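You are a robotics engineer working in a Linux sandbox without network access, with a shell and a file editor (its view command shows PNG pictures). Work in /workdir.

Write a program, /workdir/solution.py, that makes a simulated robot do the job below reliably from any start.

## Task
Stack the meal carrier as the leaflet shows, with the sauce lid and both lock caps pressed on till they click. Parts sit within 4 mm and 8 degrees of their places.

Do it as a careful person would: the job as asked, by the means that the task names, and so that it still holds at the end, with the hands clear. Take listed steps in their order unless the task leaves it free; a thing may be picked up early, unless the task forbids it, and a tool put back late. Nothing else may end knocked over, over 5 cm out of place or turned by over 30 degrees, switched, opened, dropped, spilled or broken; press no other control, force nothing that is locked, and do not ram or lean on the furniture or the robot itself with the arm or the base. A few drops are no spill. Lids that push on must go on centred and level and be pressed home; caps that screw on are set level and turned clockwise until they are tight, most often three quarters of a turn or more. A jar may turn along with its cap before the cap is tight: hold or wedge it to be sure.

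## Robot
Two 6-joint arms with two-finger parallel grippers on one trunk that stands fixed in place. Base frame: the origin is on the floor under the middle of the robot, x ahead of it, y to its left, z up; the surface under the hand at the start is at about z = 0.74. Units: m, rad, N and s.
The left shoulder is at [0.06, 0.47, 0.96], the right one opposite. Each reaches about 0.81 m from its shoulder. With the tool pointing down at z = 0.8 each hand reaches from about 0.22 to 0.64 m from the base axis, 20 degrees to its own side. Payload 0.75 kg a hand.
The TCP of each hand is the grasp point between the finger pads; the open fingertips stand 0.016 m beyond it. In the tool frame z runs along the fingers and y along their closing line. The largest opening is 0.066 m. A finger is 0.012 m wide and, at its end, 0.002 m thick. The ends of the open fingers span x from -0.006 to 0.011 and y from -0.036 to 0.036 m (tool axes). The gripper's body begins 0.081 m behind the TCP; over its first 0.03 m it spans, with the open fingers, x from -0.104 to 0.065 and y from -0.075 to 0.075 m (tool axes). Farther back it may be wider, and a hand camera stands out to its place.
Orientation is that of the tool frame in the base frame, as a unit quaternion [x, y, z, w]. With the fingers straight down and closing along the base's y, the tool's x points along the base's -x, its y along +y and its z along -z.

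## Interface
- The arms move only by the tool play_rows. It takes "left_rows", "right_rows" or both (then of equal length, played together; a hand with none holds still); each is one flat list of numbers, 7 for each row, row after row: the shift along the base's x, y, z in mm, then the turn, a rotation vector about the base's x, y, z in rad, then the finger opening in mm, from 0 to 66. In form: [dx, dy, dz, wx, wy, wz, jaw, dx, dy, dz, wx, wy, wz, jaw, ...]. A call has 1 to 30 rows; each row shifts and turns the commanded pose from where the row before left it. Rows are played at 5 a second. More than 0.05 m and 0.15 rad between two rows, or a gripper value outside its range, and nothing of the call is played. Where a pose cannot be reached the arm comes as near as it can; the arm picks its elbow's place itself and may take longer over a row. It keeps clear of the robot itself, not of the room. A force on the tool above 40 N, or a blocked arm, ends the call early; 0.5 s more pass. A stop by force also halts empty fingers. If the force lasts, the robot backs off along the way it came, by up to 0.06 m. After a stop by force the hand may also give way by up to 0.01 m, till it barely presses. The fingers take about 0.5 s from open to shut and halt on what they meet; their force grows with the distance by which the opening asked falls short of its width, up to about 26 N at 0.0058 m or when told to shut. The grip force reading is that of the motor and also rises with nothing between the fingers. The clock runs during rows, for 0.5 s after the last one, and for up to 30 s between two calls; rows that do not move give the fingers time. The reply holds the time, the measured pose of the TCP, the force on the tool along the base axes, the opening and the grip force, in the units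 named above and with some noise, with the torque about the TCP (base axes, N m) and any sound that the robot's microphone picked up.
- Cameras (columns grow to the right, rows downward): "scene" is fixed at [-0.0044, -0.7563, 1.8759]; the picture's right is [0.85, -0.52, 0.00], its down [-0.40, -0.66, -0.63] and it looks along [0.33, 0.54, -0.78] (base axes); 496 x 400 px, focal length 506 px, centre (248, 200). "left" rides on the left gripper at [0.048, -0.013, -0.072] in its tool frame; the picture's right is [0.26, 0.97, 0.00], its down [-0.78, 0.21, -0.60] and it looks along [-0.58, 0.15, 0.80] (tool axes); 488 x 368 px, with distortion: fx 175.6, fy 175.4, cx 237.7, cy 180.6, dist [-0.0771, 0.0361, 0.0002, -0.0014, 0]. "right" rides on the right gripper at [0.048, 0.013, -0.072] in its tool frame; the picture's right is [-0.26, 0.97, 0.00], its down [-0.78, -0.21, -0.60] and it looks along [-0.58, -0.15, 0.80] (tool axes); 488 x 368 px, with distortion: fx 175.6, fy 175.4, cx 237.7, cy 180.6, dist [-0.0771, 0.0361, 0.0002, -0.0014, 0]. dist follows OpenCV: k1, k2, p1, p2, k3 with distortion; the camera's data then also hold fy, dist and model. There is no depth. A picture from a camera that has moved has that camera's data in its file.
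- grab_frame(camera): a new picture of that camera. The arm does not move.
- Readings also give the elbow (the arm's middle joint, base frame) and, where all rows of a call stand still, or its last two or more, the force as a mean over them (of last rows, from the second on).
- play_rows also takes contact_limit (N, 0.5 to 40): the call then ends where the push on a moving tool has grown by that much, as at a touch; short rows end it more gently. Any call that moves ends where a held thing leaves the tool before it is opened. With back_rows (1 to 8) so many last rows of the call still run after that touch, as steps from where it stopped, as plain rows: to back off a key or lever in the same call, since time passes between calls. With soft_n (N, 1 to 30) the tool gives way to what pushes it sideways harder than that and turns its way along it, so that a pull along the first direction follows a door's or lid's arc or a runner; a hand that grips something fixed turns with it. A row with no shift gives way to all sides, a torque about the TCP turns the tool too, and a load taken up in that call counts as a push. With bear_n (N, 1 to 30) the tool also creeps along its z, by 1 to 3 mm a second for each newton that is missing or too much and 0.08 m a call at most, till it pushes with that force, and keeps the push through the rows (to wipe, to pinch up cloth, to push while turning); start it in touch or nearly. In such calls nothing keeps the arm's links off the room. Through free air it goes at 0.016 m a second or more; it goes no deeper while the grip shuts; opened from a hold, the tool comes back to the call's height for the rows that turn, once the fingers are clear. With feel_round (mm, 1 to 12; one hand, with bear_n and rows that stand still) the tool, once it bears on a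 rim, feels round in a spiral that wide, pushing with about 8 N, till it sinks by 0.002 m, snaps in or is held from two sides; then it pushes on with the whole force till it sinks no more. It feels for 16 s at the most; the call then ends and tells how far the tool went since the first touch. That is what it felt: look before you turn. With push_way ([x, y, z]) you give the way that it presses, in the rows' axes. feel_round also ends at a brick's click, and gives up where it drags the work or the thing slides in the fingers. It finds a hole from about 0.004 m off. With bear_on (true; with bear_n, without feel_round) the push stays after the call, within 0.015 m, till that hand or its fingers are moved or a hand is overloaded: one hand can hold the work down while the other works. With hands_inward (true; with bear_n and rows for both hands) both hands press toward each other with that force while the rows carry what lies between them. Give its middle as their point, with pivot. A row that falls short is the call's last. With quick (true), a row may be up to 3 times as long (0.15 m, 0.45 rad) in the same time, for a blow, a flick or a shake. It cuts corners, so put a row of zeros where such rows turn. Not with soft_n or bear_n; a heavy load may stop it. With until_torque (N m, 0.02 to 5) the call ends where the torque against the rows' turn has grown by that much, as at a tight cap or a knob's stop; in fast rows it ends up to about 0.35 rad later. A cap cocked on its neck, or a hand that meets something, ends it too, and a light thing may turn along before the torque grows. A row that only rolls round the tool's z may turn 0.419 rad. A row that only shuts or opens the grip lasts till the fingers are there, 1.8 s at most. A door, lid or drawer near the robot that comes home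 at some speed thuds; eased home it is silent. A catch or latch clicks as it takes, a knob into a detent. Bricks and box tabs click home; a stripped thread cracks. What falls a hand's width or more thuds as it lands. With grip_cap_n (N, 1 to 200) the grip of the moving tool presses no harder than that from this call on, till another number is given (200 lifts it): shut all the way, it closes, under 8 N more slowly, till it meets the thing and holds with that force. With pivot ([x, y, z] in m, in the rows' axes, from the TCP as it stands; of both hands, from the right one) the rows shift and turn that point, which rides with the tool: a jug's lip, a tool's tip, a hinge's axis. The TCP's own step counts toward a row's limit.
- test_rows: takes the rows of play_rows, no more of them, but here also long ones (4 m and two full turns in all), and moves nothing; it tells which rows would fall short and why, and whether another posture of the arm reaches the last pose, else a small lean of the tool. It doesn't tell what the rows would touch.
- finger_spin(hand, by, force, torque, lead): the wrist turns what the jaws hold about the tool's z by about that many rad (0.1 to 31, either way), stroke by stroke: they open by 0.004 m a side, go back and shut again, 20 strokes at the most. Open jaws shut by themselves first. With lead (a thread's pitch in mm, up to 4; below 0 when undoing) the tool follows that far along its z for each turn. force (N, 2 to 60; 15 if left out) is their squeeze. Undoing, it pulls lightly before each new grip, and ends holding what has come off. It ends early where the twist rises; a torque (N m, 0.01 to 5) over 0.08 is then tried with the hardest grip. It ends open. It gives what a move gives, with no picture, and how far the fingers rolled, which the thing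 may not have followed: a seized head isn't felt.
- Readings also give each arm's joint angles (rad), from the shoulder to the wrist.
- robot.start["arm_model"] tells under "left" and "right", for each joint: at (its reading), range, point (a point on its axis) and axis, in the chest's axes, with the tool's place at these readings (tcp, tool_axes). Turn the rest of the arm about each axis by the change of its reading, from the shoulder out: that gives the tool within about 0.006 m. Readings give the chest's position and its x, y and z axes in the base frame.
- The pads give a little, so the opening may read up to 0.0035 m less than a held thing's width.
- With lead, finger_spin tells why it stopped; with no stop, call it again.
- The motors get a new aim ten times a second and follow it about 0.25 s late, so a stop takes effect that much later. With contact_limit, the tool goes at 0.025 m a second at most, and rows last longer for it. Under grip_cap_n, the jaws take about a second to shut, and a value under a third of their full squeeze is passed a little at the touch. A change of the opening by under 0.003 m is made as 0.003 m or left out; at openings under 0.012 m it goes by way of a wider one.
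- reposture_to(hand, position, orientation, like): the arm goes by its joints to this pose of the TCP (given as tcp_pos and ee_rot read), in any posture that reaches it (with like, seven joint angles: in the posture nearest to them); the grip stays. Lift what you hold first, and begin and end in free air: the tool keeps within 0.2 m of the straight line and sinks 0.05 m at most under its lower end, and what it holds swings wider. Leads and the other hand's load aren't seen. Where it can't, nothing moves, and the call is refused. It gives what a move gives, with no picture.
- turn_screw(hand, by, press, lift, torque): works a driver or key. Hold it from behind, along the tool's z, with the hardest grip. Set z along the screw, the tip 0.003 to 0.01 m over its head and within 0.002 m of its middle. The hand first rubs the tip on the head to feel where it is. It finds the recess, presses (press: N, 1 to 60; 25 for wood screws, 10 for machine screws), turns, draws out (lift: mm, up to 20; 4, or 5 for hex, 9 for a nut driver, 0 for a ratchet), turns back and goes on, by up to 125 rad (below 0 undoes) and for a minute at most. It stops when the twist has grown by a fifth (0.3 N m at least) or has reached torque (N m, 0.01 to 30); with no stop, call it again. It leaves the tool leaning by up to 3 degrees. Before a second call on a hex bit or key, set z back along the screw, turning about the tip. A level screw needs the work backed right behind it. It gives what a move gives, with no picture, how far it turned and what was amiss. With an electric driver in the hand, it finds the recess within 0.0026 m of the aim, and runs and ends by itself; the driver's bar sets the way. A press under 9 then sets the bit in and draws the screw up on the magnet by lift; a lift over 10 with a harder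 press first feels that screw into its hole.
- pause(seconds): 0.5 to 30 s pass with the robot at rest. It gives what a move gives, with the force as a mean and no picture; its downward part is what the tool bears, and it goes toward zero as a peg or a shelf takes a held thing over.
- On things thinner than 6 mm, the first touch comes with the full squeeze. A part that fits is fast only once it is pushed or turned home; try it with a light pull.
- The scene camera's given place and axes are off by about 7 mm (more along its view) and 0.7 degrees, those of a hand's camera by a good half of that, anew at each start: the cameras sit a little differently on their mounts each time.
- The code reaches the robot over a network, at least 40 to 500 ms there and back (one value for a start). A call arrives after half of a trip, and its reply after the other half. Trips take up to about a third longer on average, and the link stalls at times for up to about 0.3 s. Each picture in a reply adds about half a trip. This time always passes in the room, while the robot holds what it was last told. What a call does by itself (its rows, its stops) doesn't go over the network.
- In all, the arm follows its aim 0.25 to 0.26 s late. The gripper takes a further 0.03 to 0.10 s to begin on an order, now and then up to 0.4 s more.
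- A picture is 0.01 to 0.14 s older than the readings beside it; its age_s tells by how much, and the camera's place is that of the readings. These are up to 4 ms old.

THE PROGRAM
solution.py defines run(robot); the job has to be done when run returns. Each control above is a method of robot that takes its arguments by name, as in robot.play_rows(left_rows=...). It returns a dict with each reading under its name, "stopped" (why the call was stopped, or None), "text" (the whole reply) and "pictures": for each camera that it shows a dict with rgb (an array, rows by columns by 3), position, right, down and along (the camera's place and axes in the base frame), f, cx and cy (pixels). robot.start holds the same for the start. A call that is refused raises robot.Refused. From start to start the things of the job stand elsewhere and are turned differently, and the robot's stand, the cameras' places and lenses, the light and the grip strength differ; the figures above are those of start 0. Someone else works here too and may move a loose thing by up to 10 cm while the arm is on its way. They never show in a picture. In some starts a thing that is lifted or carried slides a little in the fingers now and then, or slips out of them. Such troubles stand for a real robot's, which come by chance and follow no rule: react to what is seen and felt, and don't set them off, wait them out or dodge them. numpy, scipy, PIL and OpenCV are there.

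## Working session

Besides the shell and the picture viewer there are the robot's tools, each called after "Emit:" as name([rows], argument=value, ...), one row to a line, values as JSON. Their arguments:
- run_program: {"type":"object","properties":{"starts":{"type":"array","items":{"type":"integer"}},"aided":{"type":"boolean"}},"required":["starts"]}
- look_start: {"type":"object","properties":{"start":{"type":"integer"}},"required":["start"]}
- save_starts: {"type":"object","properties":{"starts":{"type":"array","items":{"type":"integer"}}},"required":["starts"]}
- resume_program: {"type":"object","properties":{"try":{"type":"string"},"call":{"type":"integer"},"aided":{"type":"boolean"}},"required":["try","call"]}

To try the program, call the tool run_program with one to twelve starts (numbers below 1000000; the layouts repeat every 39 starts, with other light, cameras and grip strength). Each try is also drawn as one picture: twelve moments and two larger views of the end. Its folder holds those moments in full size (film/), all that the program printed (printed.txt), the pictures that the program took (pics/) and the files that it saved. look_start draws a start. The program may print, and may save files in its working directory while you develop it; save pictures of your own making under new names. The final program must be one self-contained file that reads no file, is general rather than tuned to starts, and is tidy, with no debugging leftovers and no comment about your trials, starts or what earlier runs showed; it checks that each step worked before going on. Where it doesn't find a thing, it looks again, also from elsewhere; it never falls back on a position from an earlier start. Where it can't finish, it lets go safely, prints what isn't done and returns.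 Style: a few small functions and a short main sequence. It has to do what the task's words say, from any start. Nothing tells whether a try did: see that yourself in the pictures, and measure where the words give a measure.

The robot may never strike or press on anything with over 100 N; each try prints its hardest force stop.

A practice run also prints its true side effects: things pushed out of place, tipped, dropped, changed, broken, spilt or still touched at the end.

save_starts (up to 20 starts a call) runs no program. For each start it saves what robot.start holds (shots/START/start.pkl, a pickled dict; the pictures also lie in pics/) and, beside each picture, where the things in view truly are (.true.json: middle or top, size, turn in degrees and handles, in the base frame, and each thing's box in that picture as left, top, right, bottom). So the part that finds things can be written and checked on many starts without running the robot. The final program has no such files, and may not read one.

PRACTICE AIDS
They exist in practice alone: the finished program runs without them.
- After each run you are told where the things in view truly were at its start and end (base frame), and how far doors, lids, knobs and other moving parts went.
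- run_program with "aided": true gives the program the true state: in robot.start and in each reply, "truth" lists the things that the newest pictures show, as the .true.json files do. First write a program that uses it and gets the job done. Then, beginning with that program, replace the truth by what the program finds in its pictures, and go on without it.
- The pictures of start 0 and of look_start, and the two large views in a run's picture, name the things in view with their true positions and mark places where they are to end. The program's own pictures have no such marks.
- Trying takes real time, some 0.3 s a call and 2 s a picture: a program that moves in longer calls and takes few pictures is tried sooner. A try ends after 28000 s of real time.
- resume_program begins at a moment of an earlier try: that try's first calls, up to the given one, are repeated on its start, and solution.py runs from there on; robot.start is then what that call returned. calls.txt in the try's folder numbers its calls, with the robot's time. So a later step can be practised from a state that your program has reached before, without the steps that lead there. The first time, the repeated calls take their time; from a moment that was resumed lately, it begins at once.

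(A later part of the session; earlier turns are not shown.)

```bash
cd /workdir; cat src/1_geometry* src/2_shapes* src/3_vision*
```

```text
"""Stack the meal carrier as its leaflet shows.

The parts are found by laying their known outlines over the pictures of the two hand cameras.
One Kalman filter holds the places of the parts together with the arms' own errors, so every
picture also calibrates the arm that took it. Poses are 4 x 4 matrices, in metres.
"""
import contextlib
import functools
from collections import namedtuple

import cv2
import numpy as np
from scipy.linalg import block_diag
from scipy.sparse.csgraph import dijkstra
from scipy.spatial import ConvexHull, cKDTree
from scipy.spatial.transform import Rotation

MM = 0.001
DEG = np.pi / 180
TABLE = 0.74
DICE = np.random.default_rng(0)


# ---------------------------------------------------------------- poses

def pose(position=(0, 0, 0), turn=(0, 0, 0)):
    """Poses from positions and rotation vectors; both may be arrays."""
    position, turn = np.broadcast_arrays(np.asarray(position, float), np.asarray(turn, float))
    T = np.zeros(turn.shape[:-1] + (4, 4))
    T[..., :3, :3] = Rotation.from_rotvec(turn.reshape(-1, 3).copy()).as_matrix().reshape(turn.shape + (3,))
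    T[..., :3, 3], T[..., 3, 3] = position, 1
    return T


def about(axis, angle):
    """Turns about one axis (0, 1 or 2)."""
    i, j = (axis + 1) % 3, (axis + 2) % 3
    T = np.zeros(np.shape(angle) + (4, 4))
    T[..., axis, axis] = T[..., 3, 3] = 1
    T[..., i, i] = T[..., j, j] = np.cos(angle)
    T[..., j, i], T[..., i, j] = np.sin(angle), -np.sin(angle)
    return T


def shift(x=0.0, y=0.0, z=0.0):
    T = np.zeros(np.broadcast(x, y, z).shape + (4, 4)) + np.eye(4)
    T[..., 0, 3], T[..., 1, 3], T[..., 2, 3] = x, y, z
    return T


def twist(step):
    """The pose for a small step: three angles, then three lengths."""
    return pose(step[..., 3:], step[..., :3])


def turn_of(T):
    return Rotation.from_matrix(T[..., :3, :3]).as_rotvec()


def yaw_of(T):
    return np.arctan2(T[..., 1, 0] - T[..., 0, 1], T[..., 0, 0] + T[..., 1, 1])


def tilt_of(T):
    return np.arccos(np.clip(T[..., 2, 2], -1, 1))


def carry(T, points):
    return points @ np.swapaxes(T[..., :3, :3], -1, -2) + T[..., None, :3, 3]


def adjoint(T):
    """Takes steps in the frame T to steps in the frame that T is given in."""
    R = T[:3, :3]
    return np.block([[R, 0 * R], [np.cross(T[:3, 3], R.T).T, R]])


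def size(vectors):
    return np.sqrt((vectors * vectors).sum(-1))


def unit(vectors):
    return vectors / (size(vectors)[..., None] + 1e-12)


def spread(low, high, step):
    return np.linspace(low, high, int(abs(high - low) / step) + 2)


def rim(radius, z, step):
    angle = spread(0, 2 * np.pi, step / max(radius, step))[:-1]
    return np.c_[radius * np.cos(angle), radius * np.sin(angle), z + 0 * angle]


inv = np.linalg.inv


# ---------------------------------------------------------------- solids

class Tube:
    """A tube, or with no bore a cylinder, along the z axis of `at`. Lengths are in mm."""

    def __init__(self, radius, bore, low, high, at=np.eye(4), step=4):
        self.radius, self.bore, self.low, self.high = np.array([radius, bore, low, high]) * MM
        self.back = inv(at)
        rings = [(r, z) for r in {radius, bore} - {0} for z in spread(low, high, step)]
        rings += [(r, z) for r in spread(bore, radius, step)[:-1] for z in (low, high)]
        self.skin = carry(at, np.vstack([rim(r, z, step) for r, z in rings]) * MM)

    def hides(self, points, eye, margin=0.4 * MM):
        """Which of the points this solid, shrunk by the margin, hides from the eye."""
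        start = carry(self.back, points)
        ray = carry(self.back, eye[None]) - start + 1e-9
        flat = (ray[:, :2] ** 2).sum(1)
        middle = -(start[:, :2] * ray[:, :2]).sum(1) / flat
        miss = ((start[:, :2] + middle[:, None] * ray[:, :2]) ** 2).sum(1)
        outer, inner = (np.sqrt(np.maximum(r * r - miss, 0) / flat)
                        for r in (self.radius - margin, self.bore and self.bore + margin))
        low, high = ((z - start[:, 2]) / ray[:, 2] for z in (self.low + margin, self.high - margin))
        enter = np.maximum(np.minimum(low, high), np.maximum(middle - outer, 0))
        leave = np.minimum(np.maximum(low, high), np.minimum(middle + outer, 1))
        return (enter < leave) & ((enter < middle - inner) | (leave > middle + inner))


class Block:
    """The convex solid round some corners, given in mm."""

    def __init__(self, corners, step=4):
        hull = ConvexHull(np.array(corners) * MM)
        self.planes = np.unique(hull.equations.round(9), axis=0)
        skin = []
        for a, b, c in hull.points[hull.simplices]:
            n = int(max(size(a - b), size(b - c), size(c - a)) / (step * MM)) + 1
            i, j = np.tril_indices(n + 1)
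            skin.append(a + np.outer(i / n, b - a) + np.outer(j / n, c - b))
        skin = np.vstack(skin)
        self.skin = skin[np.unique((skin / (step * MM)).round(), axis=0, return_index=True)[1]]

    def hides(self, points, eye, margin=0.4 * MM):
        height = points @ self.planes[:, :3].T + self.planes[:, 3] + margin
        climb = (eye - points) @ self.planes[:, :3].T + 1e-12
        cross = -height / climb
        return np.where(climb < 0, cross, 0).max(1).clip(0) < np.where(climb > 0, cross, 1).min(1).clip(None, 1)


class Moved:
    """A solid at another pose."""

    def __init__(self, solid, T):
        self.solid, self.back, self.skin = solid, inv(T), carry(T, solid.skin)

    def hides(self, points, eye):
        return self.solid.hides(carry(self.back, points), carry(self.back, eye[None])[0])


def corners(xs, ys, zs):
    return [(x, y, z) for x in xs for y in ys for z in zs]


# ---------------------------------------------------------------- the parts' shapes

class Shape:
    """Solids, edges to look for and spots of known colour, in mm from the middle of the foot."""

    def __init__(self, turns=0):
        self.turns = turns    # in how many turns about z it looks the same; 0 if it is round
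        self.yaws = (0, 2 * np.pi / max(turns, 1))
        self.solids, self.edges, self.spots = [], np.zeros((0, 9)), np.zeros((0, 4))
        self.skin = np.zeros((0, 3))

    def solid(self, *solids):
        self.solids += solids
        self.skin = np.vstack([self.skin] + [solid.skin for solid in solids])
        return self

    def near(self, points, eye):
        """Whether any line from these points to the eye comes near the shape."""
        low, high = self.skin[::7].min(0), self.skin[::7].max(0)
        off = size(np.cross((low + high) / 2 - eye, unit(points - eye)))
        return (off < size(high - low) / 2 + 0.005).any()

    def edge(self, points, tangents, step, weight, radius=0):
        """Rows of point, tangent, spacing, weight and, on a cylinder's axis, the way to its outline."""
        rows = np.c_[points * MM, tangents, np.tile([step * MM, weight, radius * MM], (len(points), 1))]
        self.edges = np.vstack([self.edges, rows])
        return self

    def circle(self, radius, z, weight=1.0, x=0):
        step = np.sqrt(radius) * 0.7
        points = rim(radius, z, step)
        return self.edge(points + [x, 0, 0], np.cross([0, 0, 1], points) / radius, step, weight)

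    def line(self, *path, weight=1.0, radius=0):
        for a, b in zip(np.array(path, float), np.array(path[1:], float)):
            n = int(np.sqrt(size(b - a)) * 1.5)
            points = a + np.outer(np.arange(0.5, n) / n, b - a)
            for side in {radius, -radius}:
                self.edge(points, np.tile(unit(b - a), (n, 1)), size(b - a) / n, weight, side)
        return self

    def tube(self, radius, bore, low, high, x=0, weight=1.0):
        self.solid(Tube(radius, bore, low, high, shift(x * MM)))
        return self.line((x, 0, low), (x, 0, high), weight=weight, radius=radius) if weight else self

    def include(self, other, T):
        """Add another shape at the pose T; the first colour that comes is kept."""
        edges = np.c_[carry(T, other.edges[:, :3]), other.edges[:, 3:6] @ T[:3, :3].T, other.edges[:, 6:]]
        self.edges = np.vstack([self.edges, edges])
        if not len(self.spots):
            self.spots = np.c_[carry(T, other.spots[:, :3]), other.spots[:, 3]]
        self.solid(*(Moved(solid, T) for solid in other.solids))

    def paint(self, colour, points):
        rows = np.c_[np.array(points) * MM, np.full(len(points), list(COLOURS).index(colour))]
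        self.spots = np.vstack([self.spots, rows])
        return self


def pot_shape(colour=None):
    pot = Shape(2 if colour else 0).tube(57.4, 55.2, 0, 54.8).tube(55.2, 0, 0, 3, weight=0)
    pot.circle(57.4, 54.8).circle(55.2, 54.8).circle(57.4, 0).circle(55.2, 3, 0.3)
    if colour:
        pot.paint(colour, np.vstack([rim(57.6, 15, 20), rim(57.6, 30, 20)]))
        for x in (-71, 71):
            pot.tube(12.5, 5, 38.5, 50.4, x).circle(12.5, 50.4, x=x).circle(7, 50.4, x=x).circle(12.5, 38.5, x=x)
    if colour == "blue":
        pot.solid(*(Block(corners((-5, 5), (47.5 * s, 55 * s), (3, 44))) for s in (-1, 1)))
    if colour == "yellow":
        pot.tube(25.4, 22, 3, 9.4, weight=0).circle(25.4, 9.4, 0.5)
    return pot


def lid_shape():
    lid = Shape().tube(58.6, 51.4, 14, 16, weight=0).tube(53, 50.5, 0, 14, weight=0).tube(51, 0, 0, 2, weight=0)
    lid.circle(58.6, 15.8).circle(51.4, 16).circle(49.4, 2, 0.5)
    return lid.tube(8.6, 0, 2, 15.6).circle(8.4, 15.5).circle(8.6, 2).paint("black", rim(5, 15.6, 5))


def frame_shape():
    frame = Shape(2).tube(61, 0, 0, 5, weight=0).solid(Block(corners((-83, 83), (-12, 12), (0, 5))))
    frame.circle(61, 4.8).circle(61, 0, 0.5)
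    for s in (-1, 1):
        frame.tube(3.9, 0, 5, 197, 71 * s, 0).circle(3, 198, x=71 * s)
        frame.line(*[(71 * s, 0, z) for z in (5, 110, 160, 197)], radius=3.9)
        frame.line((60 * s, 12, 4.8), (83.3 * s, 12, 4.8), (83.3 * s, -12, 4.8), (60 * s, -12, 4.8))
    return frame


def handle_shape():
    handle = Shape(2).solid(Block(corners((-62, 62), (-11.2, 11.2), (0, 7))),
                            Tube(8.8, 0, -37, 37, shift(z=0.0352) @ about(1, 90 * DEG)))
    handle.line((-35, 0, 35.2), (35, 0, 35.2), radius=8.8).paint("wood", corners(range(-30, 31, 6), [0], [44]))
    for s in (-1, 1):
        handle.solid(Block(corners((35 * s, 38 * s), (-8, 8), (7, 40))))
        handle.tube(12, 5, 0, 8, 71 * s, 0).circle(12, 8, x=71 * s).circle(6.6, 8, x=71 * s).circle(12, 0, x=71 * s)
        handle.line((-62, 11.3 * s, 7), (62, 11.3 * s, 7)).line((-62, 11.2 * s, 0), (62, 11.2 * s, 0))
    return handle


def puck_shape(radius, height, colour):
    puck = Shape().tube(radius, 0, 0, height).circle(radius, height).circle(radius, 0)
    return puck.paint(colour, np.vstack([rim(radius * 0.3, height, 5), rim(radius * 0.65, height, 5)]))


def cap_shape():
    cap = Shape().tube(9.7, 0, 0, 19).tube(7.6, 0, 19, 21, weight=0)
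    cap.circle(9.7, 19, 0.7).circle(7.6, 21, 0.5).circle(9.7, 0).circle(4.4, 0, 2)
    return cap.paint("black", np.vstack([rim(4, 21, 6), rim(9.8, 10, 8)]))


def divider_shape():
    divider = Shape(2).solid(Block(corners((-53.5, 53.5), (-1.6, 1.6), (0, 34))))
    for y in (-1.6, 1.6):
        divider.line((-53.5, y, 0), (-53.5, y, 34), (53.5, y, 34), (53.5, y, 0), (-53.5, y, 0))
    return divider


def board_shape():
    board = Shape(1).solid(Block(corners((-75, 75), (-80, 80), (0, 9))))
    board.solid(*(Block(corners((x - 7, x + 7), (y - 3, y + 3), (9, 23))) for x in (-40, 40) for y in (45, 55)))
    for z, weight in ((0, 0.5), (9, 1)):
        board.line((-75, -80, z), (75, -80, z), (75, 80, z), (-75, 80, z), (-75, -80, z), weight=weight)
    return board


def leaflet_shape():
    face = [(-210, -96, 2), (210, -96, 2), (210, 53, 265), (-210, 53, 265)]
    leaflet = Shape(1).solid(Block(face + corners((-210, 210), (-92,), (0,)) + corners((-210, 210), (57,), (263,)), 8))
    leaflet.solid(Block(corners((-210, 210), (-90, 96), (0,)) + corners((-210, 210), (54,), (250,)), 10))
    leaflet.yaws = (-120 * DEG, -60 * DEG)    # it faces the robot
    marks = [(x, -97 + 149 * t, 2 + 263 * t) for x in range(-190, 191, 38) for t in (0.05, 0.95)]
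    return leaflet.line(*face, face[0]).paint("white", marks)


# Mean and spread of brightness, red and blue, as logarithms against the table's colour.
COLOURS = {"black": ((-0.9, 0, 0.1), (0.42, 0.1, 0.11)),
           "blue": ((-0.4, -0.3, 0.48), (0.6, 0.17, 0.2)),
           "yellow": ((-0.1, 0.1, -0.8), (0.5, 0.15, 0.3)),
           "red": ((-0.5, 0.65, 0), (0.6, 0.25, 0.15)),
           "green": ((-0.2, -0.58, -0.3), (0.5, 0.17, 0.15)),
           "wood": ((-0.25, 0.24, -0.13), (0.35, 0.09, 0.1)),
           "white": ((0.42, -0.09, 0.16), (0.22, 0.07, 0.08))}

FINGER = [corners((0, 8), (0, 2), (16,)) + corners((19,), (3, 23), (-38,)) + corners((-25, 19), (5, 25), (-56,)),
          corners((19, 27), (4, 25), (-43, -54)) + corners((19,), (4, 25), (-37, -58)),
          corners((-19, 19), (5, 25), (-56, -76))]
GRIPPER = [corners((-17, 17), (-75, 75), (-75, -98)), corners((-104, 0), (-21, 21), (-81, -130)),
           corners((20, 66), (-35, 35), (-62, -110)), corners((-33, 33), (-36, 36), (-98, -215))]


@functools.cache
def hand_shape(opening, whole=True):
    """A gripper in its tool frame, or just its fingers, at an opening in whole mm."""
    fingers = [Block((np.array(hull) + [0, opening / 2, 0]) * [1, side, 1], 5) for hull in FINGER for side in (-1, 1)]
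    return Shape().solid(*fingers, *(Block(hull, 8) for hull in GRIPPER if whole))


# ---------------------------------------------------------------- what is known of the places

class Belief:
    """The joint covariance of all that is estimated; each body owns a slot in it."""

    def __init__(self):
        self.cov, self.bodies = np.zeros((0, 0)), []

    def enrol(self, body, sigma):
        self.bodies.append(body)
        self.cov = block_diag(self.cov, np.diag(np.square(sigma)))
        return slice(len(self.cov) - len(sigma), len(self.cov))

    def dismiss(self, body):
        """Forget the body that was enrolled last."""
        self.bodies.remove(body)
        self.cov = self.cov[:body.slot.start, :body.slot.start]

    def fade(self, slot, keep, cov):
        """Keep only a share of what ties this slot to the others, and add fresh doubt."""
        self.cov[slot] *= keep
        self.cov[:, slot] *= keep
        self.cov[slot, slot] += cov

    def learn(self, jacobian, prior, step, posterior):
        """Take in that some quantity was measured to lie `step` from where it was expected."""
        gain = self.cov @ jacobian.T @ inv(prior)
        self.cov -= gain @ (prior - posterior) @ gain.T
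        self.cov = (self.cov + self.cov.T) / 2
        for body in self.bodies:
            body.correct(gain[body.slot] @ step)


def doubt(tilt, yaw, side, height):
    """Standard deviations of a pose, from degrees and mm."""
    return np.array([tilt * DEG, tilt * DEG, yaw * DEG, side * MM, side * MM, height * MM])


class Body:
    """Something rigid whose pose is estimated relative to its parent (None: the table)."""

    def __init__(self, belief, local, sigma, parent=None):
        self.belief, self.local, self.parent = belief, local, parent
        self.slot = belief.enrol(self, sigma)

    def pose(self):
        return self.parent.pose() @ self.local if self.parent else self.local

    def jacobian(self):
        J = self.parent.jacobian() if self.parent else np.zeros((6, len(self.belief.cov)))
        J[:, self.slot] = adjoint(self.pose())
        return J

    def correct(self, step):
        self.local = self.local @ twist(step)

    def reset(self, T, sigma, parent=None, frame=np.eye(4)):
        """Start afresh at the pose T, with doubts that hold in a frame of the body."""
        self.parent, self.local = parent, inv(parent.pose()) @ T if parent else T
        self.loosen(sigma, frame, keep=0)

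    def loosen(self, sigma, frame=np.eye(4), keep=1):
        root = adjoint(frame) * sigma
        self.belief.fade(self.slot, keep, root @ root.T)


# ---------------------------------------------------------------- pictures

def blur(image, sigma):
    return cv2.GaussianBlur(image, (0, 0), sigma)


def sample(image, pixels):
    flat = pixels.reshape(-1, pixels.shape[-2], 2).astype(np.float32)
    values = cv2.remap(image, flat, None, cv2.INTER_LINEAR, borderMode=cv2.BORDER_CONSTANT)
    return values.reshape(pixels.shape[:-1] + image.shape[2:])


def edge_field(image):
    """For each pixel, how clear an edge it is and which way it faces (as a doubled angle)."""
    dx, dy = (cv2.Sobel(image, -1, *order, scale=1 / 8) for order in ((1, 0), (0, 1)))
    xx, xy, yy = (cv2.transform(a * b, np.ones((1, 3))) for a, b in ((dx, dx), (dx, dy), (dy, dy)))
    return np.dstack([xx - yy, 2 * xy]) / (blur(xx + yy, 1.5) + 2)[..., None]


def doubled(normals):
    x, y = normals[..., 0], normals[..., 1]
    return np.stack([x * x - y * y, 2 * x * y], -1)


Match = namedtuple("Match", "step cov quality weight tint")


class View:
    """One picture of a hand camera, and the means to hold shapes against it."""

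    def __init__(self, arm, picture, screens=()):
        self.arm, self.q, self.opening, self.screens = arm, arm.q, round(arm.width / MM), list(screens)
        self.focal = np.array([picture["f"], picture["fy"]])
        self.centre = np.array([picture["cx"], picture["cy"]]) - 0.5
        self.lens = np.array(picture["dist"])
        self.rgb = picture["rgb"]
        self.image = blur(100 * np.sqrt(self.rgb / np.float32(255) + 0.02), 0.5)
        self.place()

    def place(self):
        """Work out where the camera was, what its fingers leave free, and the colours."""
        self.pose = self.arm.camera_at(self.q)
        self.free = self.free_pixels()
        field = edge_field(self.image) * self.free[..., None]
        self.fields = {sigma: blur(field, sigma) * sigma / 2 for sigma in (1.5, 3)}
        table = self.pixels(carry(inv(self.pose), TABLE_POINTS))
        logs = np.log(self.rgb / np.float32(255) + 0.04)
        seen = sample(self.free, table) > 0.99
        logs = logs - np.median(sample(logs, table)[seen] if seen.sum() > 20 else logs[self.free > 0], axis=0)
        tones = cv2.transform(logs, np.array([[0.3, 0.5, 0.2], [1, -1, 0], [0, -1, 1]]))
        misfits = (((tones - np.float32(mean)) / np.float32(width)) ** 2 for mean, width in COLOURS.values())
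        self.colours = [np.uint8(255 * self.free * np.exp(-0.5 * cv2.transform(m, np.ones((1, 3))))) for m in misfits]

    def free_pixels(self):
        rows, columns = self.rgb.shape[:2]
        grid = np.stack(np.meshgrid(np.arange(1.5, columns, 4), np.arange(1.5, rows, 4)), -1)
        rays = cv2.undistortPoints((grid.reshape(-1, 1, 2) - self.centre) / self.focal, np.eye(3), self.lens)
        mount = self.arm.camera.local
        ends = carry(mount, np.c_[rays[:, 0], np.ones(len(rays))])
        hidden = sum(solid.hides(ends, mount[:3, 3], -1.2 * MM) for solid in hand_shape(self.opening, False).solids)
        free = cv2.resize((hidden == 0).astype(np.float32).reshape(grid.shape[:2]), (columns, rows), interpolation=0)
        return cv2.erode(free, np.ones((5, 5)), borderValue=0)

    def pixels(self, points):
        """Project points given in the camera's frame; those behind it land outside the picture."""
        depth = np.maximum(points[..., 2], 1e-3)
        x, y = points[..., 0] / depth, points[..., 1] / depth
        square = np.minimum(x * x + y * y, 5)
        k1, k2, p1, p2 = self.lens[:4]
        gain = 1 + square * (k1 + k2 * square) + 2 * (p1 * y + p2 * x).clip(-0.1, 0.1)
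        return np.stack([x * gain + p2 * square, y * gain + p1 * square], -1) * self.focal + self.centre

    def trace(self, edges, T):
        """Edge points of a shape at the pose T in the camera: places, pixels, normals, weights."""
        points = carry(T, edges[:, :3])
        tangents = edges[:, 3:6] @ np.swapaxes(T[..., :3, :3], -1, -2)
        away = points - tangents * (points * tangents).sum(-1, keepdims=True)
        lean = (edges[:, 8] / size(away)).clip(-0.9, 0.9)[..., None]
        points = points + lean * (np.sqrt(1 - lean ** 2) * np.cross(tangents, away) - lean * away)
        pixels = self.pixels(points)
        along = self.pixels(points + tangents * 1e-4) - pixels
        weights = edges[:, 7] * np.minimum(size(along) * 1e4 * edges[:, 6] / 3, 1)
        return points, pixels, unit(along[..., ::-1] * [1, -1]), weights

    def score(self, edges, spots, T, sigma):
        """How well the picture bears out edges and colours at each of the poses T."""
        _, pixels, normals, weights = self.trace(edges, T)
        total = ((sample(self.fields[sigma], pixels) * doubled(normals)).sum(-1) * weights).sum(-1)
        return total + self.colour_match(spots, T).sum(-1) * SPOT_WEIGHT

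    def colour_match(self, spots, T):
        if not len(spots):
            return np.zeros(T.shape[:-2] + (0,))
        return sample(self.colours[int(spots[0, 3])], self.pixels(carry(T, spots[:, :3]))) / 255

    def nearest_edges(self, pixels, normals, reach):
        """For each pixel, how far along its normal the best edge lies, and how clear it is (0 to 1)."""
        steps = np.arange(-reach - 1, reach + 1.01, 0.5)
        across = pixels[:, None] + steps[:, None] * normals[:, None]
        along = normals[:, None, ::-1] * [1, -1]
        profiles = [sample(self.image, across + k * along) for k in (-1, 0, 1)]
        mean = sum(profiles) / 3
        slope = size(mean[:, 2:] - mean[:, :-2]) - 0.5 * size(profiles[2] - profiles[0])[:, 1:-1]
        before, here, after = slope[:, :-2], slope[:, 1:-1], slope[:, 2:]
        offsets = steps[2:-2] + 0.25 * (before - after) / np.minimum(before - 2 * here + after, -1e-6)
        clear = np.where((here >= before) & (here > after) & (here > 0), here ** 2 / (here ** 2 + 6), 0)
        best = np.arange(len(pixels)), (clear * np.exp(-(steps[2:-2] / reach) ** 2)).argmax(1)
        return offsets[best].clip(-reach, reach), clear[best]

    def align(self, edges, T, prior, step):
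        """Pull the shape onto the picture's edges: the step from T, its covariance, each point's support."""
        for reach in (4, 2.5, 1.5, 1.5):
            here = T @ twist(step)
            points, pixels, normals, weights = self.trace(edges, here)
            slack = np.hypot(1, self.focal[0] * SHAPE_ERROR / points[:, 2])
            variance = EDGE_VARIANCE * slack ** 2 * (1 + (SLIVER / weights.sum()) ** 2)
            moved = self.trace(edges, here @ twist(np.eye(6) * 1e-5))[1]
            J = ((moved - pixels) * normals).sum(-1).T * 1e5
            offsets, clear = self.nearest_edges(pixels, normals, reach)
            change = np.zeros(6)
            for _ in range(3):
                support = clear / (1 + ((offsets - J @ change) / (0.3 + 0.35 * reach) / slack) ** 2) ** 2
                weighted = J.T * weights * support / variance
                posterior = inv(weighted @ J + inv(prior))
                change = posterior @ (weighted @ offsets - np.linalg.solve(prior, step))
            step = step + change
        return step, posterior, support * weights, weights

    def fit(self, edges, spots, T, prior):
        """The likeliest step from T within the prior, its covariance, and the share of edges borne out."""
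        few = edges[::len(edges) // 100 + 1]
        steps = DICE.normal(size=(1500, 6))
        steps[0] = 0
        odds = (steps ** 2).sum(1)
        steps = steps @ np.linalg.cholesky(prior).T
        shifts = self.pixels(carry(T @ twist(steps[:40]), few[:, :3]))
        wander = np.median(size(shifts - shifts[0]))
        count = int(np.clip(12 * wander ** 2, 1, len(steps)))
        scores = self.score(few, spots, T @ twist(steps[:count]), 3 if wander > 4 else 1.5)
        results = []
        for i in np.argsort(0.2 * odds[:count] - scores)[:int(np.clip(wander * 1.5, 1, 10))]:
            step, posterior, support, weights = self.align(edges, T, prior, steps[i])
            colour = self.colour_match(spots, T @ twist(step))
            merit = support.sum() + SPOT_WEIGHT * colour.sum() - 0.5 * step @ np.linalg.solve(prior, step)
            tint = min(1, (colour.sum() + 1) / (0.3 * len(colour) + 1))
            results.append((merit, step, posterior, support.sum() / weights.sum(), weights.sum(), tint))
        return Match(*max(results, key=lambda result: result[0])[1:])

    def covers(self, T):
        """Whether the place T lies in or near the picture."""
        return (abs(self.pixels((inv(self.pose) @ T)[:3, 3]) - self.centre) < self.centre + 60).all()

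    def visible(self, shape, T, screens):
        """The edges and spots of a shape at T (in the world) that none of the screens (shape, pose) hides."""
        relative = inv(self.pose) @ T
        points = np.vstack([self.trace(shape.edges, relative)[0], carry(relative, shape.spots[:, :3])])
        shown = sample(self.free, self.pixels(points)) > 0.99
        for screen, S in screens if shown.any() else ():
            back = inv(S) @ self.pose
            local = carry(back, points)
            if screen.near(local[shown], back[:3, 3]):
                for solid in screen.solids:
                    shown &= ~solid.hides(local, back[:3, 3])
        return shape.edges[shown[:len(shape.edges)]], shape.spots[shown[len(shape.edges):]]


SPOT_WEIGHT = 1.0
EDGE_VARIANCE = 0.7
SHAPE_ERROR = 0.5 * MM
SLIVER = 40     # an outline with less weight in sight than this is trusted less
TABLE_POINTS = np.array(corners(spread(0.22, 0.7, 0.02), spread(-0.55, 0.5, 0.02), [TABLE]))


class Chart:
    """Maps, seen from straight above, of the edges and colours that some views show at a given height."""
    CELL = 2.5 * MM

    def __init__(self, views, low=(0.17, -0.85), high=(0.95, 0.65)):
        self.views, self.levels = views, {}
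        self.grid = np.dstack(np.meshgrid(*(np.arange(a, b, self.CELL) for a, b in zip(low, high)), [0.0]))

    def level(self, z, colour):
        """The map of a colour at the height z or, with no colour, the two maps of the edges."""
        z = round(z / 0.005) * 0.005
        if (z, colour) not in self.levels:
            total, count = 0, 0.25
            for view in self.views:
                points = carry(inv(view.pose), self.grid + [0, 0, z]).astype(np.float32)
                pixels = view.pixels(points).astype(np.float32)
                weight = cv2.erode(sample(view.free, pixels), None) * np.minimum(0.42 / size(points), 1) ** 4
                maps = (edge_field(sample(view.image, pixels)) if colour is None
                        else sample(view.colours[colour], pixels)[..., None] / np.float32(255))
                total, count = total + maps * weight[..., None], count + weight
            self.levels[z, colour] = [np.pad(blur(layer / count, 1.2), 100) for layer in np.moveaxis(total, 2, 0)]
        return self.levels[z, colour]

    def scores(self, shape, T):
        """How well the shape fits, posed as T but shifted to each second cell."""
        edges = shape.edges[(abs(shape.edges[:, 5]) < 0.1) & (shape.edges[:, 8] == 0)]
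        edges = edges[::len(edges) // 120 + 1]
        facing = -doubled(edges[:, 3:6] @ T[:3, :3].T) * edges[:, 7:8] / len(edges)
        terms = [(p, None, layer, w[layer]) for p, w in zip(carry(T, edges[:, :3]), facing) for layer in (0, 1)]
        terms += [(p, int(colour), 0, 0.6 / len(shape.spots))
                  for p, colour in zip(carry(T, shape.spots[:, :3]), shape.spots[:, 3])]
        rows, columns = self.grid.shape[:2]
        total = np.zeros(self.grid[::2, ::2].shape[:2], np.float32)
        for p, colour, layer, weight in terms:
            x, y = (p[:2] / self.CELL).round().astype(int) + 100
            total += np.float32(weight) * self.level(p[2], colour)[layer][y:y + rows:2, x:x + columns:2]
        return total

    def candidates(self, shape, allowed, count, height):
        """The best upright poses of a shape on allowed cells."""
        step = max(0.007 / size(shape.edges[:, :2]).max(), 3 * DEG)
        yaws = spread(*shape.yaws, step)[:-1] if shape.turns else [0]
        scores = np.array([self.scores(shape, shift(z=height) @ about(2, yaw)) for yaw in yaws])
        cells = self.grid[::2, ::2]
        best = scores.max(0) * allowed(cells)
        for _ in range(count):
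            i, j = np.unravel_index(best.argmax(), best.shape)
            if best[i, j] > 0.08:
                yield shift(*cells[i, j, :2], height) @ about(2, yaws[scores[:, i, j].argmax()])
            best[size(cells - cells[i, j]) < 0.025] = 0
```

```bash
cd /workdir; cat src/4_arm* src/5_world*
```

```text
# ---------------------------------------------------------------- the arms

UPPER, FOREARM, HAND, CRANK = 0.30584, 0.3, 0.2, 0.1958
ARM_DOUBT = np.r_[np.array([1, 0.6, 0.6, 3, 2.5, 3]) * DEG, np.full(3, 5 * MM)]
WOBBLE = np.array([0.12, 0.12, 0.12, 0.25, 0.25, 0.25]) * DEG


class Linkage:
    """An arm's kinematics, with estimated errors of its joints and of its shoulder's place."""

    def __init__(self, belief, side):
        self.belief, self.side, self.sign = belief, side, -1 if side == "left" else 1
        self.shoulder = np.array([0.06, -0.47 * self.sign, 0.96])
        self.error = np.zeros(15)    # lasting joint errors, shoulder, passing joint errors
        self.slot = belief.enrol(self, np.r_[ARM_DOUBT, WOBBLE])
        self.q = self.settled = np.zeros(6)
        mount = pose((0.0484, 0.0128 * self.sign, -0.0722)) @ about(2, (90 + 14.9 * self.sign) * DEG) @ about(0, -36.66 * DEG)
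        self.camera = Body(belief, mount, doubt(0.4, 0.4, 3.5, 3.5), self)

    def links(self, q, true=True):
        """The frames of the six joints and of the tool, as they truly are or as the robot reads them."""
        q = (q + true * (self.error[:6] + self.error[9:])) * [self.sign, 1, 1, self.sign, 1, self.sign]
        waist = shift(*self.shoulder + true * self.error[6:9]) @ about(2, q[..., 0])
        upper = waist @ about(1, q[..., 1])
        fore = upper @ shift(0.0595, 0, 0.3) @ about(1, q[..., 2])
        wrist = fore @ shift(z=FOREARM) @ about(2, q[..., 3])
        bend = wrist @ about(1, q[..., 4])
        roll = bend @ about(2, q[..., 5])
        return waist, upper, fore, wrist, bend, roll, roll @ shift(z=HAND)

    def pose(self):
        return self.links(self.q)[-1]

    def camera_at(self, q):
        return self.links(q)[-1] @ self.camera.local

    def joints(self, T):
        """The readings at which the tool truly has the poses T; not a number where out of reach."""
        w = T[..., :3, 3] - HAND * T[..., :3, 2] - self.shoulder - self.error[6:9]
        cos = (size(w) ** 2 - UPPER ** 2 - FOREARM ** 2) / (2 * UPPER * FOREARM)
        bend = np.arccos(np.where(cos < 1.03, cos.clip(-1, 0.99), np.nan))
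        waist = np.arctan2(w[..., 1], w[..., 0])
        lean = np.arctan2(size(w[..., :2]), w[..., 2]) - np.arctan2(FOREARM * np.sin(bend), UPPER + FOREARM * np.cos(bend))
        M = about(1, -lean - bend) @ about(2, -waist) @ T
        q = np.stack([waist, lean - CRANK, bend + CRANK, np.arctan2(M[..., 1, 2], M[..., 0, 2]), tilt_of(M),
                      np.arctan2(M[..., 2, 1], -M[..., 2, 0])], -1)
        return q * [self.sign, 1, 1, self.sign, 1, self.sign] - self.error[:6] - self.error[9:]

    def axes(self):
        """The step of the world that a unit turn of each joint stands for."""
        frames = self.links(self.q)
        return np.array([adjoint(T)[:, axis] * (self.sign if axis == 2 else 1)
                         for T, axis in zip(frames, (2, 1, 1, 2, 1, 2))]).T

    def jacobian(self):
        J, axes = np.zeros((6, len(self.belief.cov))), self.axes()
        J[:, self.slot] = np.hstack([axes, np.eye(6)[:, 3:], axes])
        return J

    def correct(self, step):
        self.error = self.error + step

    def settle(self):
        """Forget the passing errors, the more the farther the arm has gone."""
        keep = np.exp(-size(self.q - self.settled) / 0.6)
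        self.settled = self.q
        self.error[9:] *= keep
        self.belief.fade(slice(self.slot.start + 9, self.slot.stop), keep, np.diag(WOBBLE ** 2) * (1 - keep ** 2))

    def read(self, reply):
        """Take the joint readings, refined by the finer reading of the tool's position."""
        self.q = np.delete(reply[self.side + "_joint angles"], 2)
        self.width = reply[self.side + "_grip_width"]
        tcp = self.links(self.q + np.vstack([np.zeros(6), np.eye(6) * 1e-5]), False)[-1][:, :3, 3]
        J = (tcp[1:] - tcp[0]).T * 1e5
        self.q = self.q + J.T @ np.linalg.solve(J @ J.T + 0.01 * np.eye(3), reply[self.side + "_tcp_pos"] - tcp[0])


STIFFNESS = np.array([43, 265, 227, 10.4, 37, 10.4])     # of the joints, in N m / rad
FRICTION = np.array([2, 14, 7, 1.5, 2, 1.5]) * 1e-3      # by how much a moving joint trails its aim
SAG = np.array([0, 22, 5, 0, 0, 0]) * 1e-3
LOWEST = np.array([-2.2, -1.2, CRANK + 0.2, -2.6, 0.19, -2.87])
HIGHEST = np.array([2.2, 1.205, 2.7, 2.6, 2.08, 2.87])


class Trouble(Exception):
    """A step did not work out. `lost` is a part that has to be found again, beside the one in work."""

    def __init__(self, reason, lost=None):
        super().__init__(reason)
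        self.lost = lost


class Arm(Linkage):
    """Moves one arm, making up for the sag and the friction of its joints."""

    def __init__(self, robot, belief, side, pair):
        super().__init__(belief, side)
        self.robot, self.pair, self.jaw, self.held, self.heard = robot, pair, 66, None, ""
        self.read(robot.start)
        self.sag, self.aim = SAG.copy(), self.q - SAG

    def strain(self, q):
        """The cost of postures: it rises toward the joints' limits and is infinite beyond them."""
        room = np.minimum(q - LOWEST, HIGHEST - q)
        return np.where(room > 0, np.exp(-abs(room) / 0.17), np.inf).sum(-1) * 2

    def play(self, aims, rest=1, **options):
        """Send joint aims as rows. Tells whether all of them were played."""
        aims = [self.aim, *aims]
        T = self.links(np.array(aims + aims[-1:] * rest), False)[-1]
        rows = np.c_[np.diff(T[:, :3, 3], axis=0) / MM, turn_of(T[1:] @ inv(T[:-1])), np.full(len(T) - 1, self.jaw)]
        self.aim = aims[-1]
        for chunk in np.array_split(rows, (len(rows) + 29) // 30):
            try:
                reply = self.robot.play_rows(**{self.side + "_rows": chunk.ravel().tolist()}, **options)
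            except self.robot.Refused:
                self.aim = self.q - self.sag
                raise Trouble("the robot refused the move") from None
            for arm in self.pair:    # an arm at rest creeps, too
                arm.read(reply)
            self.heard += str(reply.get("heard", ""))
            if reply["stopped"] or "out of reach" in reply["text"]:
                self.sag, self.aim = SAG.copy(), self.q - SAG
                if self.held and "left the tool" in str(reply["stopped"]):
                    T = self.held.pose()
                    self.held.reset(shift(z=TABLE - T[2, 3]) @ T, doubt(5, 5, 10, 10))
                    self.held = None
                    raise Trouble("it slipped out of the fingers")
                return False
        return True

    def follow(self, path, stride=0.045, touching=False, **options):
        """Go through these joint readings, at most `stride` metres a row."""
        aims, last, lead = [self.aim], self.q, self.aim - self.q + self.sag
        for q in path:
            moving = abs(q - last) > 0.0006
            lead = np.where(moving, np.sign(q - last) * FRICTION, lead)
            aim, last = np.where(moving | (len(path) > 1), q - self.sag + lead, aims[-1]), q
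            T = self.links(np.linspace(aims[-1], aim, 21), False)[-1]
            rows = 20 * max(size(np.diff(T[:, :3, 3], axis=0)).max() / stride, size(turn_of(T[1:] @ inv(T[:-1]))).max() / 0.14)
            aims += list(np.linspace(aims[-1], aim, int(rows) + 2)[1:])
        played = self.play(aims[1:], **options)
        if played and not touching:
            self.sag += np.where(moving, 0.6 * (self.q - last), 0)
        return played

    def line(self, T, stride=0.015, **options):
        """Take the tool straight to the pose T."""
        start = self.pose()
        shares = spread(0, 1, stride / (size(T[:3, 3] - start[:3, 3]) + 1e-9))[1:, None]
        poses = pose(turn=shares * turn_of(T @ inv(start))) @ start
        poses[:, :3, 3] = start[:3, 3] + shares * (T[:3, 3] - start[:3, 3])
        path = self.joints(poses)
        if not (abs(np.diff(np.vstack([self.q, path]), axis=0)) < 1).all():
            raise Trouble("out of reach")
        return self.follow(path, **options)

    def tool_jacobian(self):
        """How the tool turns and how its tip shifts with each joint."""
        return adjoint(shift(*-self.pose()[:3, 3])) @ self.axes()

    def home_in(self, T, tolerance):
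        """Nudge the tool to the pose T, sparing the two joints that stick the most."""
        weights = 1 / np.array([0.008, 0.008, 0.006, 0.0003, 0.0003, 0.001])
        for _ in range(7):
            error = np.r_[turn_of(T @ inv(self.pose())), T[:3, 3] - self.pose()[:3, 3]]
            if size(error * [0.03, 0.03, 0.04, 1, 1, 0.4]) < tolerance:
                break
            J, choices = self.tool_jacobian() * weights[:, None], []
            for spared, cost in (([1, 2], 0), ([2], 4), ([1], 5), ([], 9)):
                step = np.linalg.pinv(J * ~np.isin(range(6), spared), 1e-9) @ (error * weights)
                choices.append((cost + size(J @ step - error * weights) ** 2 + size(step / 0.1) ** 2, step))
            self.follow([self.q + min(choices, key=lambda choice: choice[0])[1].clip(-0.2, 0.2)])

    def press(self, T, force):
        """Go toward the pose T, and push down with this force on arriving there."""
        q = self.joints(T)
        if np.isnan(q).any():
            raise Trouble("out of reach")
        push = -force * self.tool_jacobian()[5] / STIFFNESS
        aim = q - self.sag + push + np.clip(push + q - self.q, -FRICTION, FRICTION)
        self.play(list(np.linspace(self.aim, aim, 6)[1:]), rest=2)

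    def grip(self, jaw):
        self.jaw = jaw
        self.play([], rest=3)


# ---------------------------------------------------------------- the things on the table

Hold = namedtuple("Hold", "grips pads width opening leans")


def hold(places, tilts, width, opening, depth=4.5, leans=(0,)):
    """How to take a part. A place is where the pads meet it, `depth` mm from their tips, y being the closing line."""
    pads = shift(2.5 * MM, 0, (16 - depth) * MM)
    ways = about(2, np.array([[0], [np.pi]])) @ about(1, np.pi - np.array(tilts) * DEG) @ inv(pads)
    grips = (places[:, None] @ ways.reshape(-1, 4, 4)).reshape(-1, 4, 4)
    return Hold(grips, pads, width * MM, opening, pads @ about(0, np.array(leans) * DEG) @ inv(pads))


SLIDE = np.array([1 * DEG, 4 * DEG, 1.5 * DEG, 2 * MM, 0.4 * MM, 2 * MM])     # of a part between the pads
SEEN = 0.3                                                                    # the least share of edges borne out


class Part(Body):
    def __init__(self, belief, name, shape, radius, hold):
        super().__init__(belief, np.eye(4), np.zeros(6))
        self.name, self.shape, self.radius, self.hold = name, shape, radius, hold
        self.known, self.snapped, self.quality = False, False, 0

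    def doubt(self, tilt, yaw, side, height):
        return doubt(tilt, yaw * bool(self.shape.turns), side, height)

    def skin(self):
        return carry(self.pose(), self.shape.skin)

    def covers(self, points):
        """Which points lie over the part's outline."""
        local = carry(inv(self.pose()), points)[..., :2]
        if self.shape.turns == 1:
            return (abs(local) < abs(self.shape.skin[:, :2]).max(0)).all(-1)
        return size(local) < self.radius

    def upset(self):
        """The covariance of a mishap that may have shifted the part unseen."""
        if isinstance(self.parent, Linkage):
            root = adjoint(inv(self.local) @ self.hold.pads) * SLIDE * [6, 3, 4, 2.5, 3, 2.5]
            return root @ root.T
        stacked = self.parent and self.parent.hold
        return np.diag(self.doubt(*(5, 3, 2.5, 3) if stacked else (0.2, 8, 12, 0.2)) ** 2)

    def root(self):
        return self.parent.root() if isinstance(self.parent, Part) else self

    def rides_on(self, other):
        return self is other or isinstance(self.parent, Part) and self.parent.rides_on(other)


class World:
    def __init__(self):
        self.belief = Belief()
        self.parts = []

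    def add(self, name, shape, radius, hold=None):
        self.parts.append(Part(self.belief, name, shape, radius * MM, hold))
        return self.parts[-1]

    def others(self, without=None):
        """The parts that have been found, but for one and whatever it carries."""
        return [part for part in self.parts if part.known and not part.rides_on(without)]

    def screens(self, without=None):
        return [(part.shape, part.pose()) for part in self.others(without)]

    def assembly(self, part):
        """The shape of a part together with all that it carries."""
        shape = Shape(part.shape.turns)
        shape.yaws = part.shape.yaws
        for other in [part] + [other for other in self.parts if other.rides_on(part) and other is not part]:
            shape.include(other.shape, inv(part.pose()) @ other.pose())
        return shape

    def observe(self, view, part, least, suspect):
        """Match one part in the view and, if it fits, learn from it. None if too little of it is in sight."""
        view.pose, T = view.arm.camera.pose(), part.pose()
        edges, spots = view.visible(part.shape, T, self.screens() + view.screens)
        relative = inv(view.pose) @ T
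        if len(edges) < 12 or view.trace(edges, relative)[3].sum() < 10:
            return None
        H = adjoint(inv(T)) @ (part.jacobian() - view.arm.camera.jacobian())
        prior = H @ self.belief.cov @ H.T + np.diag(doubt(0.2, 0.2, 0.3, 0.3) ** 2)
        match = view.fit(edges, spots, relative, prior)
        if suspect:
            rival = view.fit(edges, spots, relative, prior + part.upset())
            if rival.quality * rival.tint ** 0.3 > max(0.36, match.quality * 1.3 + 2.5 / match.weight):
                match, prior = rival, prior + part.upset()
                self.belief.fade(part.slot, 1, part.upset())
        part.quality = max(part.quality, match.quality)
        if match.quality > least:
            self.belief.learn(H, prior, match.step, match.cov)
        return match

    def update(self, view, parts, least=0.33, suspect=None):
        """Match parts in the view: first the one that may have been shifted, then the largest in the picture."""
        def rank(part):
            edges = view.visible(part.shape, part.pose(), self.screens() + view.screens)[0]
            return part is suspect, view.trace(edges, inv(view.pose) @ part.pose())[3].sum()

        now, view.arm.q = view.arm.q, view.q
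        view.arm.settle()
        view.pose = view.arm.camera.pose()
        matches = {part: self.observe(view, part, least, part is suspect) for part in sorted(parts, key=rank)[::-1]}
        view.pose, view.arm.q = view.arm.camera.pose(), now
        return matches

    def vacant(self, part, points):
        """Which of these places on the table no other part takes up."""
        taken = [other.covers(points) for other in self.others(part) if other.name != "board"]
        return ~np.any(taken + [points[..., 0] < (0.6 if part and part.name == "leaflet" else 0)], axis=0)

    def polish(self, shape, views, poses, sigma):
        """The best pose near the given ones, by random search over several views."""
        edges = shape.edges[::len(shape.edges) // 100 + 1]
        for scale, fineness in ((1, 3), (0.6, 1.5), (0.3, 1.5)):
            poses = poses[np.arange(240) % len(poses)]
            steps = twist(DICE.normal(size=(240, 6)) * sigma * scale)
            places = shift(*poses[:, :3, 3].T)
            poses = places @ steps @ inv(places) @ poses
            scores = sum(view.score(edges, shape.spots, inv(view.pose) @ poses, fineness) for view in views)
            poses = poses[np.argsort(-scores)[:6]]
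        return poses[0]

    def rate(self, shape, views, T, screens):
        """The share of the shape's outline that the views bear out at the pose T."""
        support, weight = 0, 12
        for view in views:
            edges, spots = view.visible(shape, T, screens + [(shape, T)] + view.screens)
            if len(edges) > 10:
                match = view.fit(edges, spots, inv(view.pose) @ T, np.diag(doubt(0.3, 0.5, 0.6, 0.6) ** 2))
                support, weight = support + match.quality * match.tint * match.weight, weight + match.weight
        return support / weight

    def rests(self, part, T):
        """The ways in which the part may rest near T: poses to start from, their spread and their odds."""
        turn = 0.003 / size(part.shape.edges[:, :2]).max() / DEG
        round_about = about(2, spread(0, 2 * np.pi, 3 * DEG))
        upright = T @ round_about if part.name == "frame" else T[None]
        ring = T[:3, 3] + rim(part.radius + 0.012, 0, 0.01)
        boarded = sum(other.covers(ring).mean() for other in self.others(part) if other.name == "board")
        if boarded < 1:
            yield upright, part.doubt(0, turn, 2.5, 0), 1
        if boarded > 0.3:
            yield shift(z=0.009) @ upright, part.doubt(0, turn, 3.5, 0), 1
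        if 0 < boarded < 1 and part.radius < 0.03 or T[2, 3] > TABLE:
            yield shift(z=0.005) @ upright, doubt(10, 0, 3, 2), 0.85
        if part.name == "lock cap":
            for height in [0] * int(boarded < 1) + [0.009] * int(boarded > 0.3):
                yield shift(z=0.0097 + height) @ T @ round_about @ LYING, doubt(0, 5, 3, 0), 0.95

    def guesses(self, part, shape, chart):
        """Where the part may be: on the table or, if it has been seen before, in a dish or still on the stack."""
        floors = [(functools.partial(self.vacant, part), 5, TABLE)]
        if part.known and part.radius < 0.03:
            floors += [(dish.covers, 1, dish.pose()[2, 3] + 0.0025) for dish in self.others(part) if dish.radius == DISH
                       and not any(other.radius == DISH and other.pose()[2, 3] > dish.pose()[2, 3] + 0.01
                                   and dish.covers(other.pose()[None, :3, 3])[0] for other in self.others())]
        for floor in floors:
            for T in chart.candidates(shape, *floor):
                yield from self.rests(part, T)
        if part.parent:
            yield part.pose()[None], part.doubt(6, 3, 3, 3), 0.9

    def search(self, part, chart):
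        """The rating of the part's best pose on the chart, and that pose."""
        results, shape, screens = [(0, None)], self.assembly(part), self.screens(part)
        for poses, sigma, odds in self.guesses(part, shape, chart):
            views = [view for view in chart.views if view.covers(poses[0])]
            if views:
                best = self.polish(shape, views, poses, sigma)
                for T in [best, best @ END_FOR_END] if part.name == "lock cap" else [best]:
                    results.append((odds * (0.85 if T[2, 2] < -0.5 else 1) * self.rate(shape, views, T, screens), T))
        return max(results, key=lambda result: result[0])

    def calibrate(self, views):
        """A first calibration of both arms, on whatever pots and lids each picture shows."""
        start, parts, self.parts = self.belief.cov.copy(), self.parts, []
        for view in views:
            self.update(view, self.others(), 0.4)
            chart = Chart([view])
            for shape in (lid_shape(), pot_shape()):
                for T in chart.candidates(shape, lambda cells: self.vacant(None, cells), 4, TABLE):
                    if size(T[:3, 3] - view.pose[:3, 3]) < 0.55 and self.vacant(None, T[None, :3, 3])[0]:
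                        mark = self.add("mark", shape, 100)
                        mark.reset(T, doubt(0.1, 0, 15, 0.2))
                        mark.known = True
                        match = self.update(view, [mark], 0.5)[mark]
                        mark.known = bool(match and match.quality > 0.5)
                        if not mark.known:
                            self.belief.dismiss(self.parts.pop())
        self.replay(views, start)
        while self.parts:
            self.belief.dismiss(self.parts.pop())
        self.parts = parts

    def replay(self, views, start):
        """Go through the views again, starting from the present estimates but with the first doubts."""
        self.belief.cov[:] = 0
        self.belief.cov[:len(start), :len(start)] = start
        for part in self.others():
            part.loosen(part.doubt(0.1, 3, 5, 0.2) * (not part.parent))
        for view in views:
            view.place()
            self.update(view, self.others())


DISH = 60 * MM                                                 # the radius of pots and lids
LYING = about(1, 90 * DEG) @ shift(z=-0.0105)                  # a lock cap on its side, about its middle
END_FOR_END = shift(z=0.021) @ about(0, np.pi)
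```

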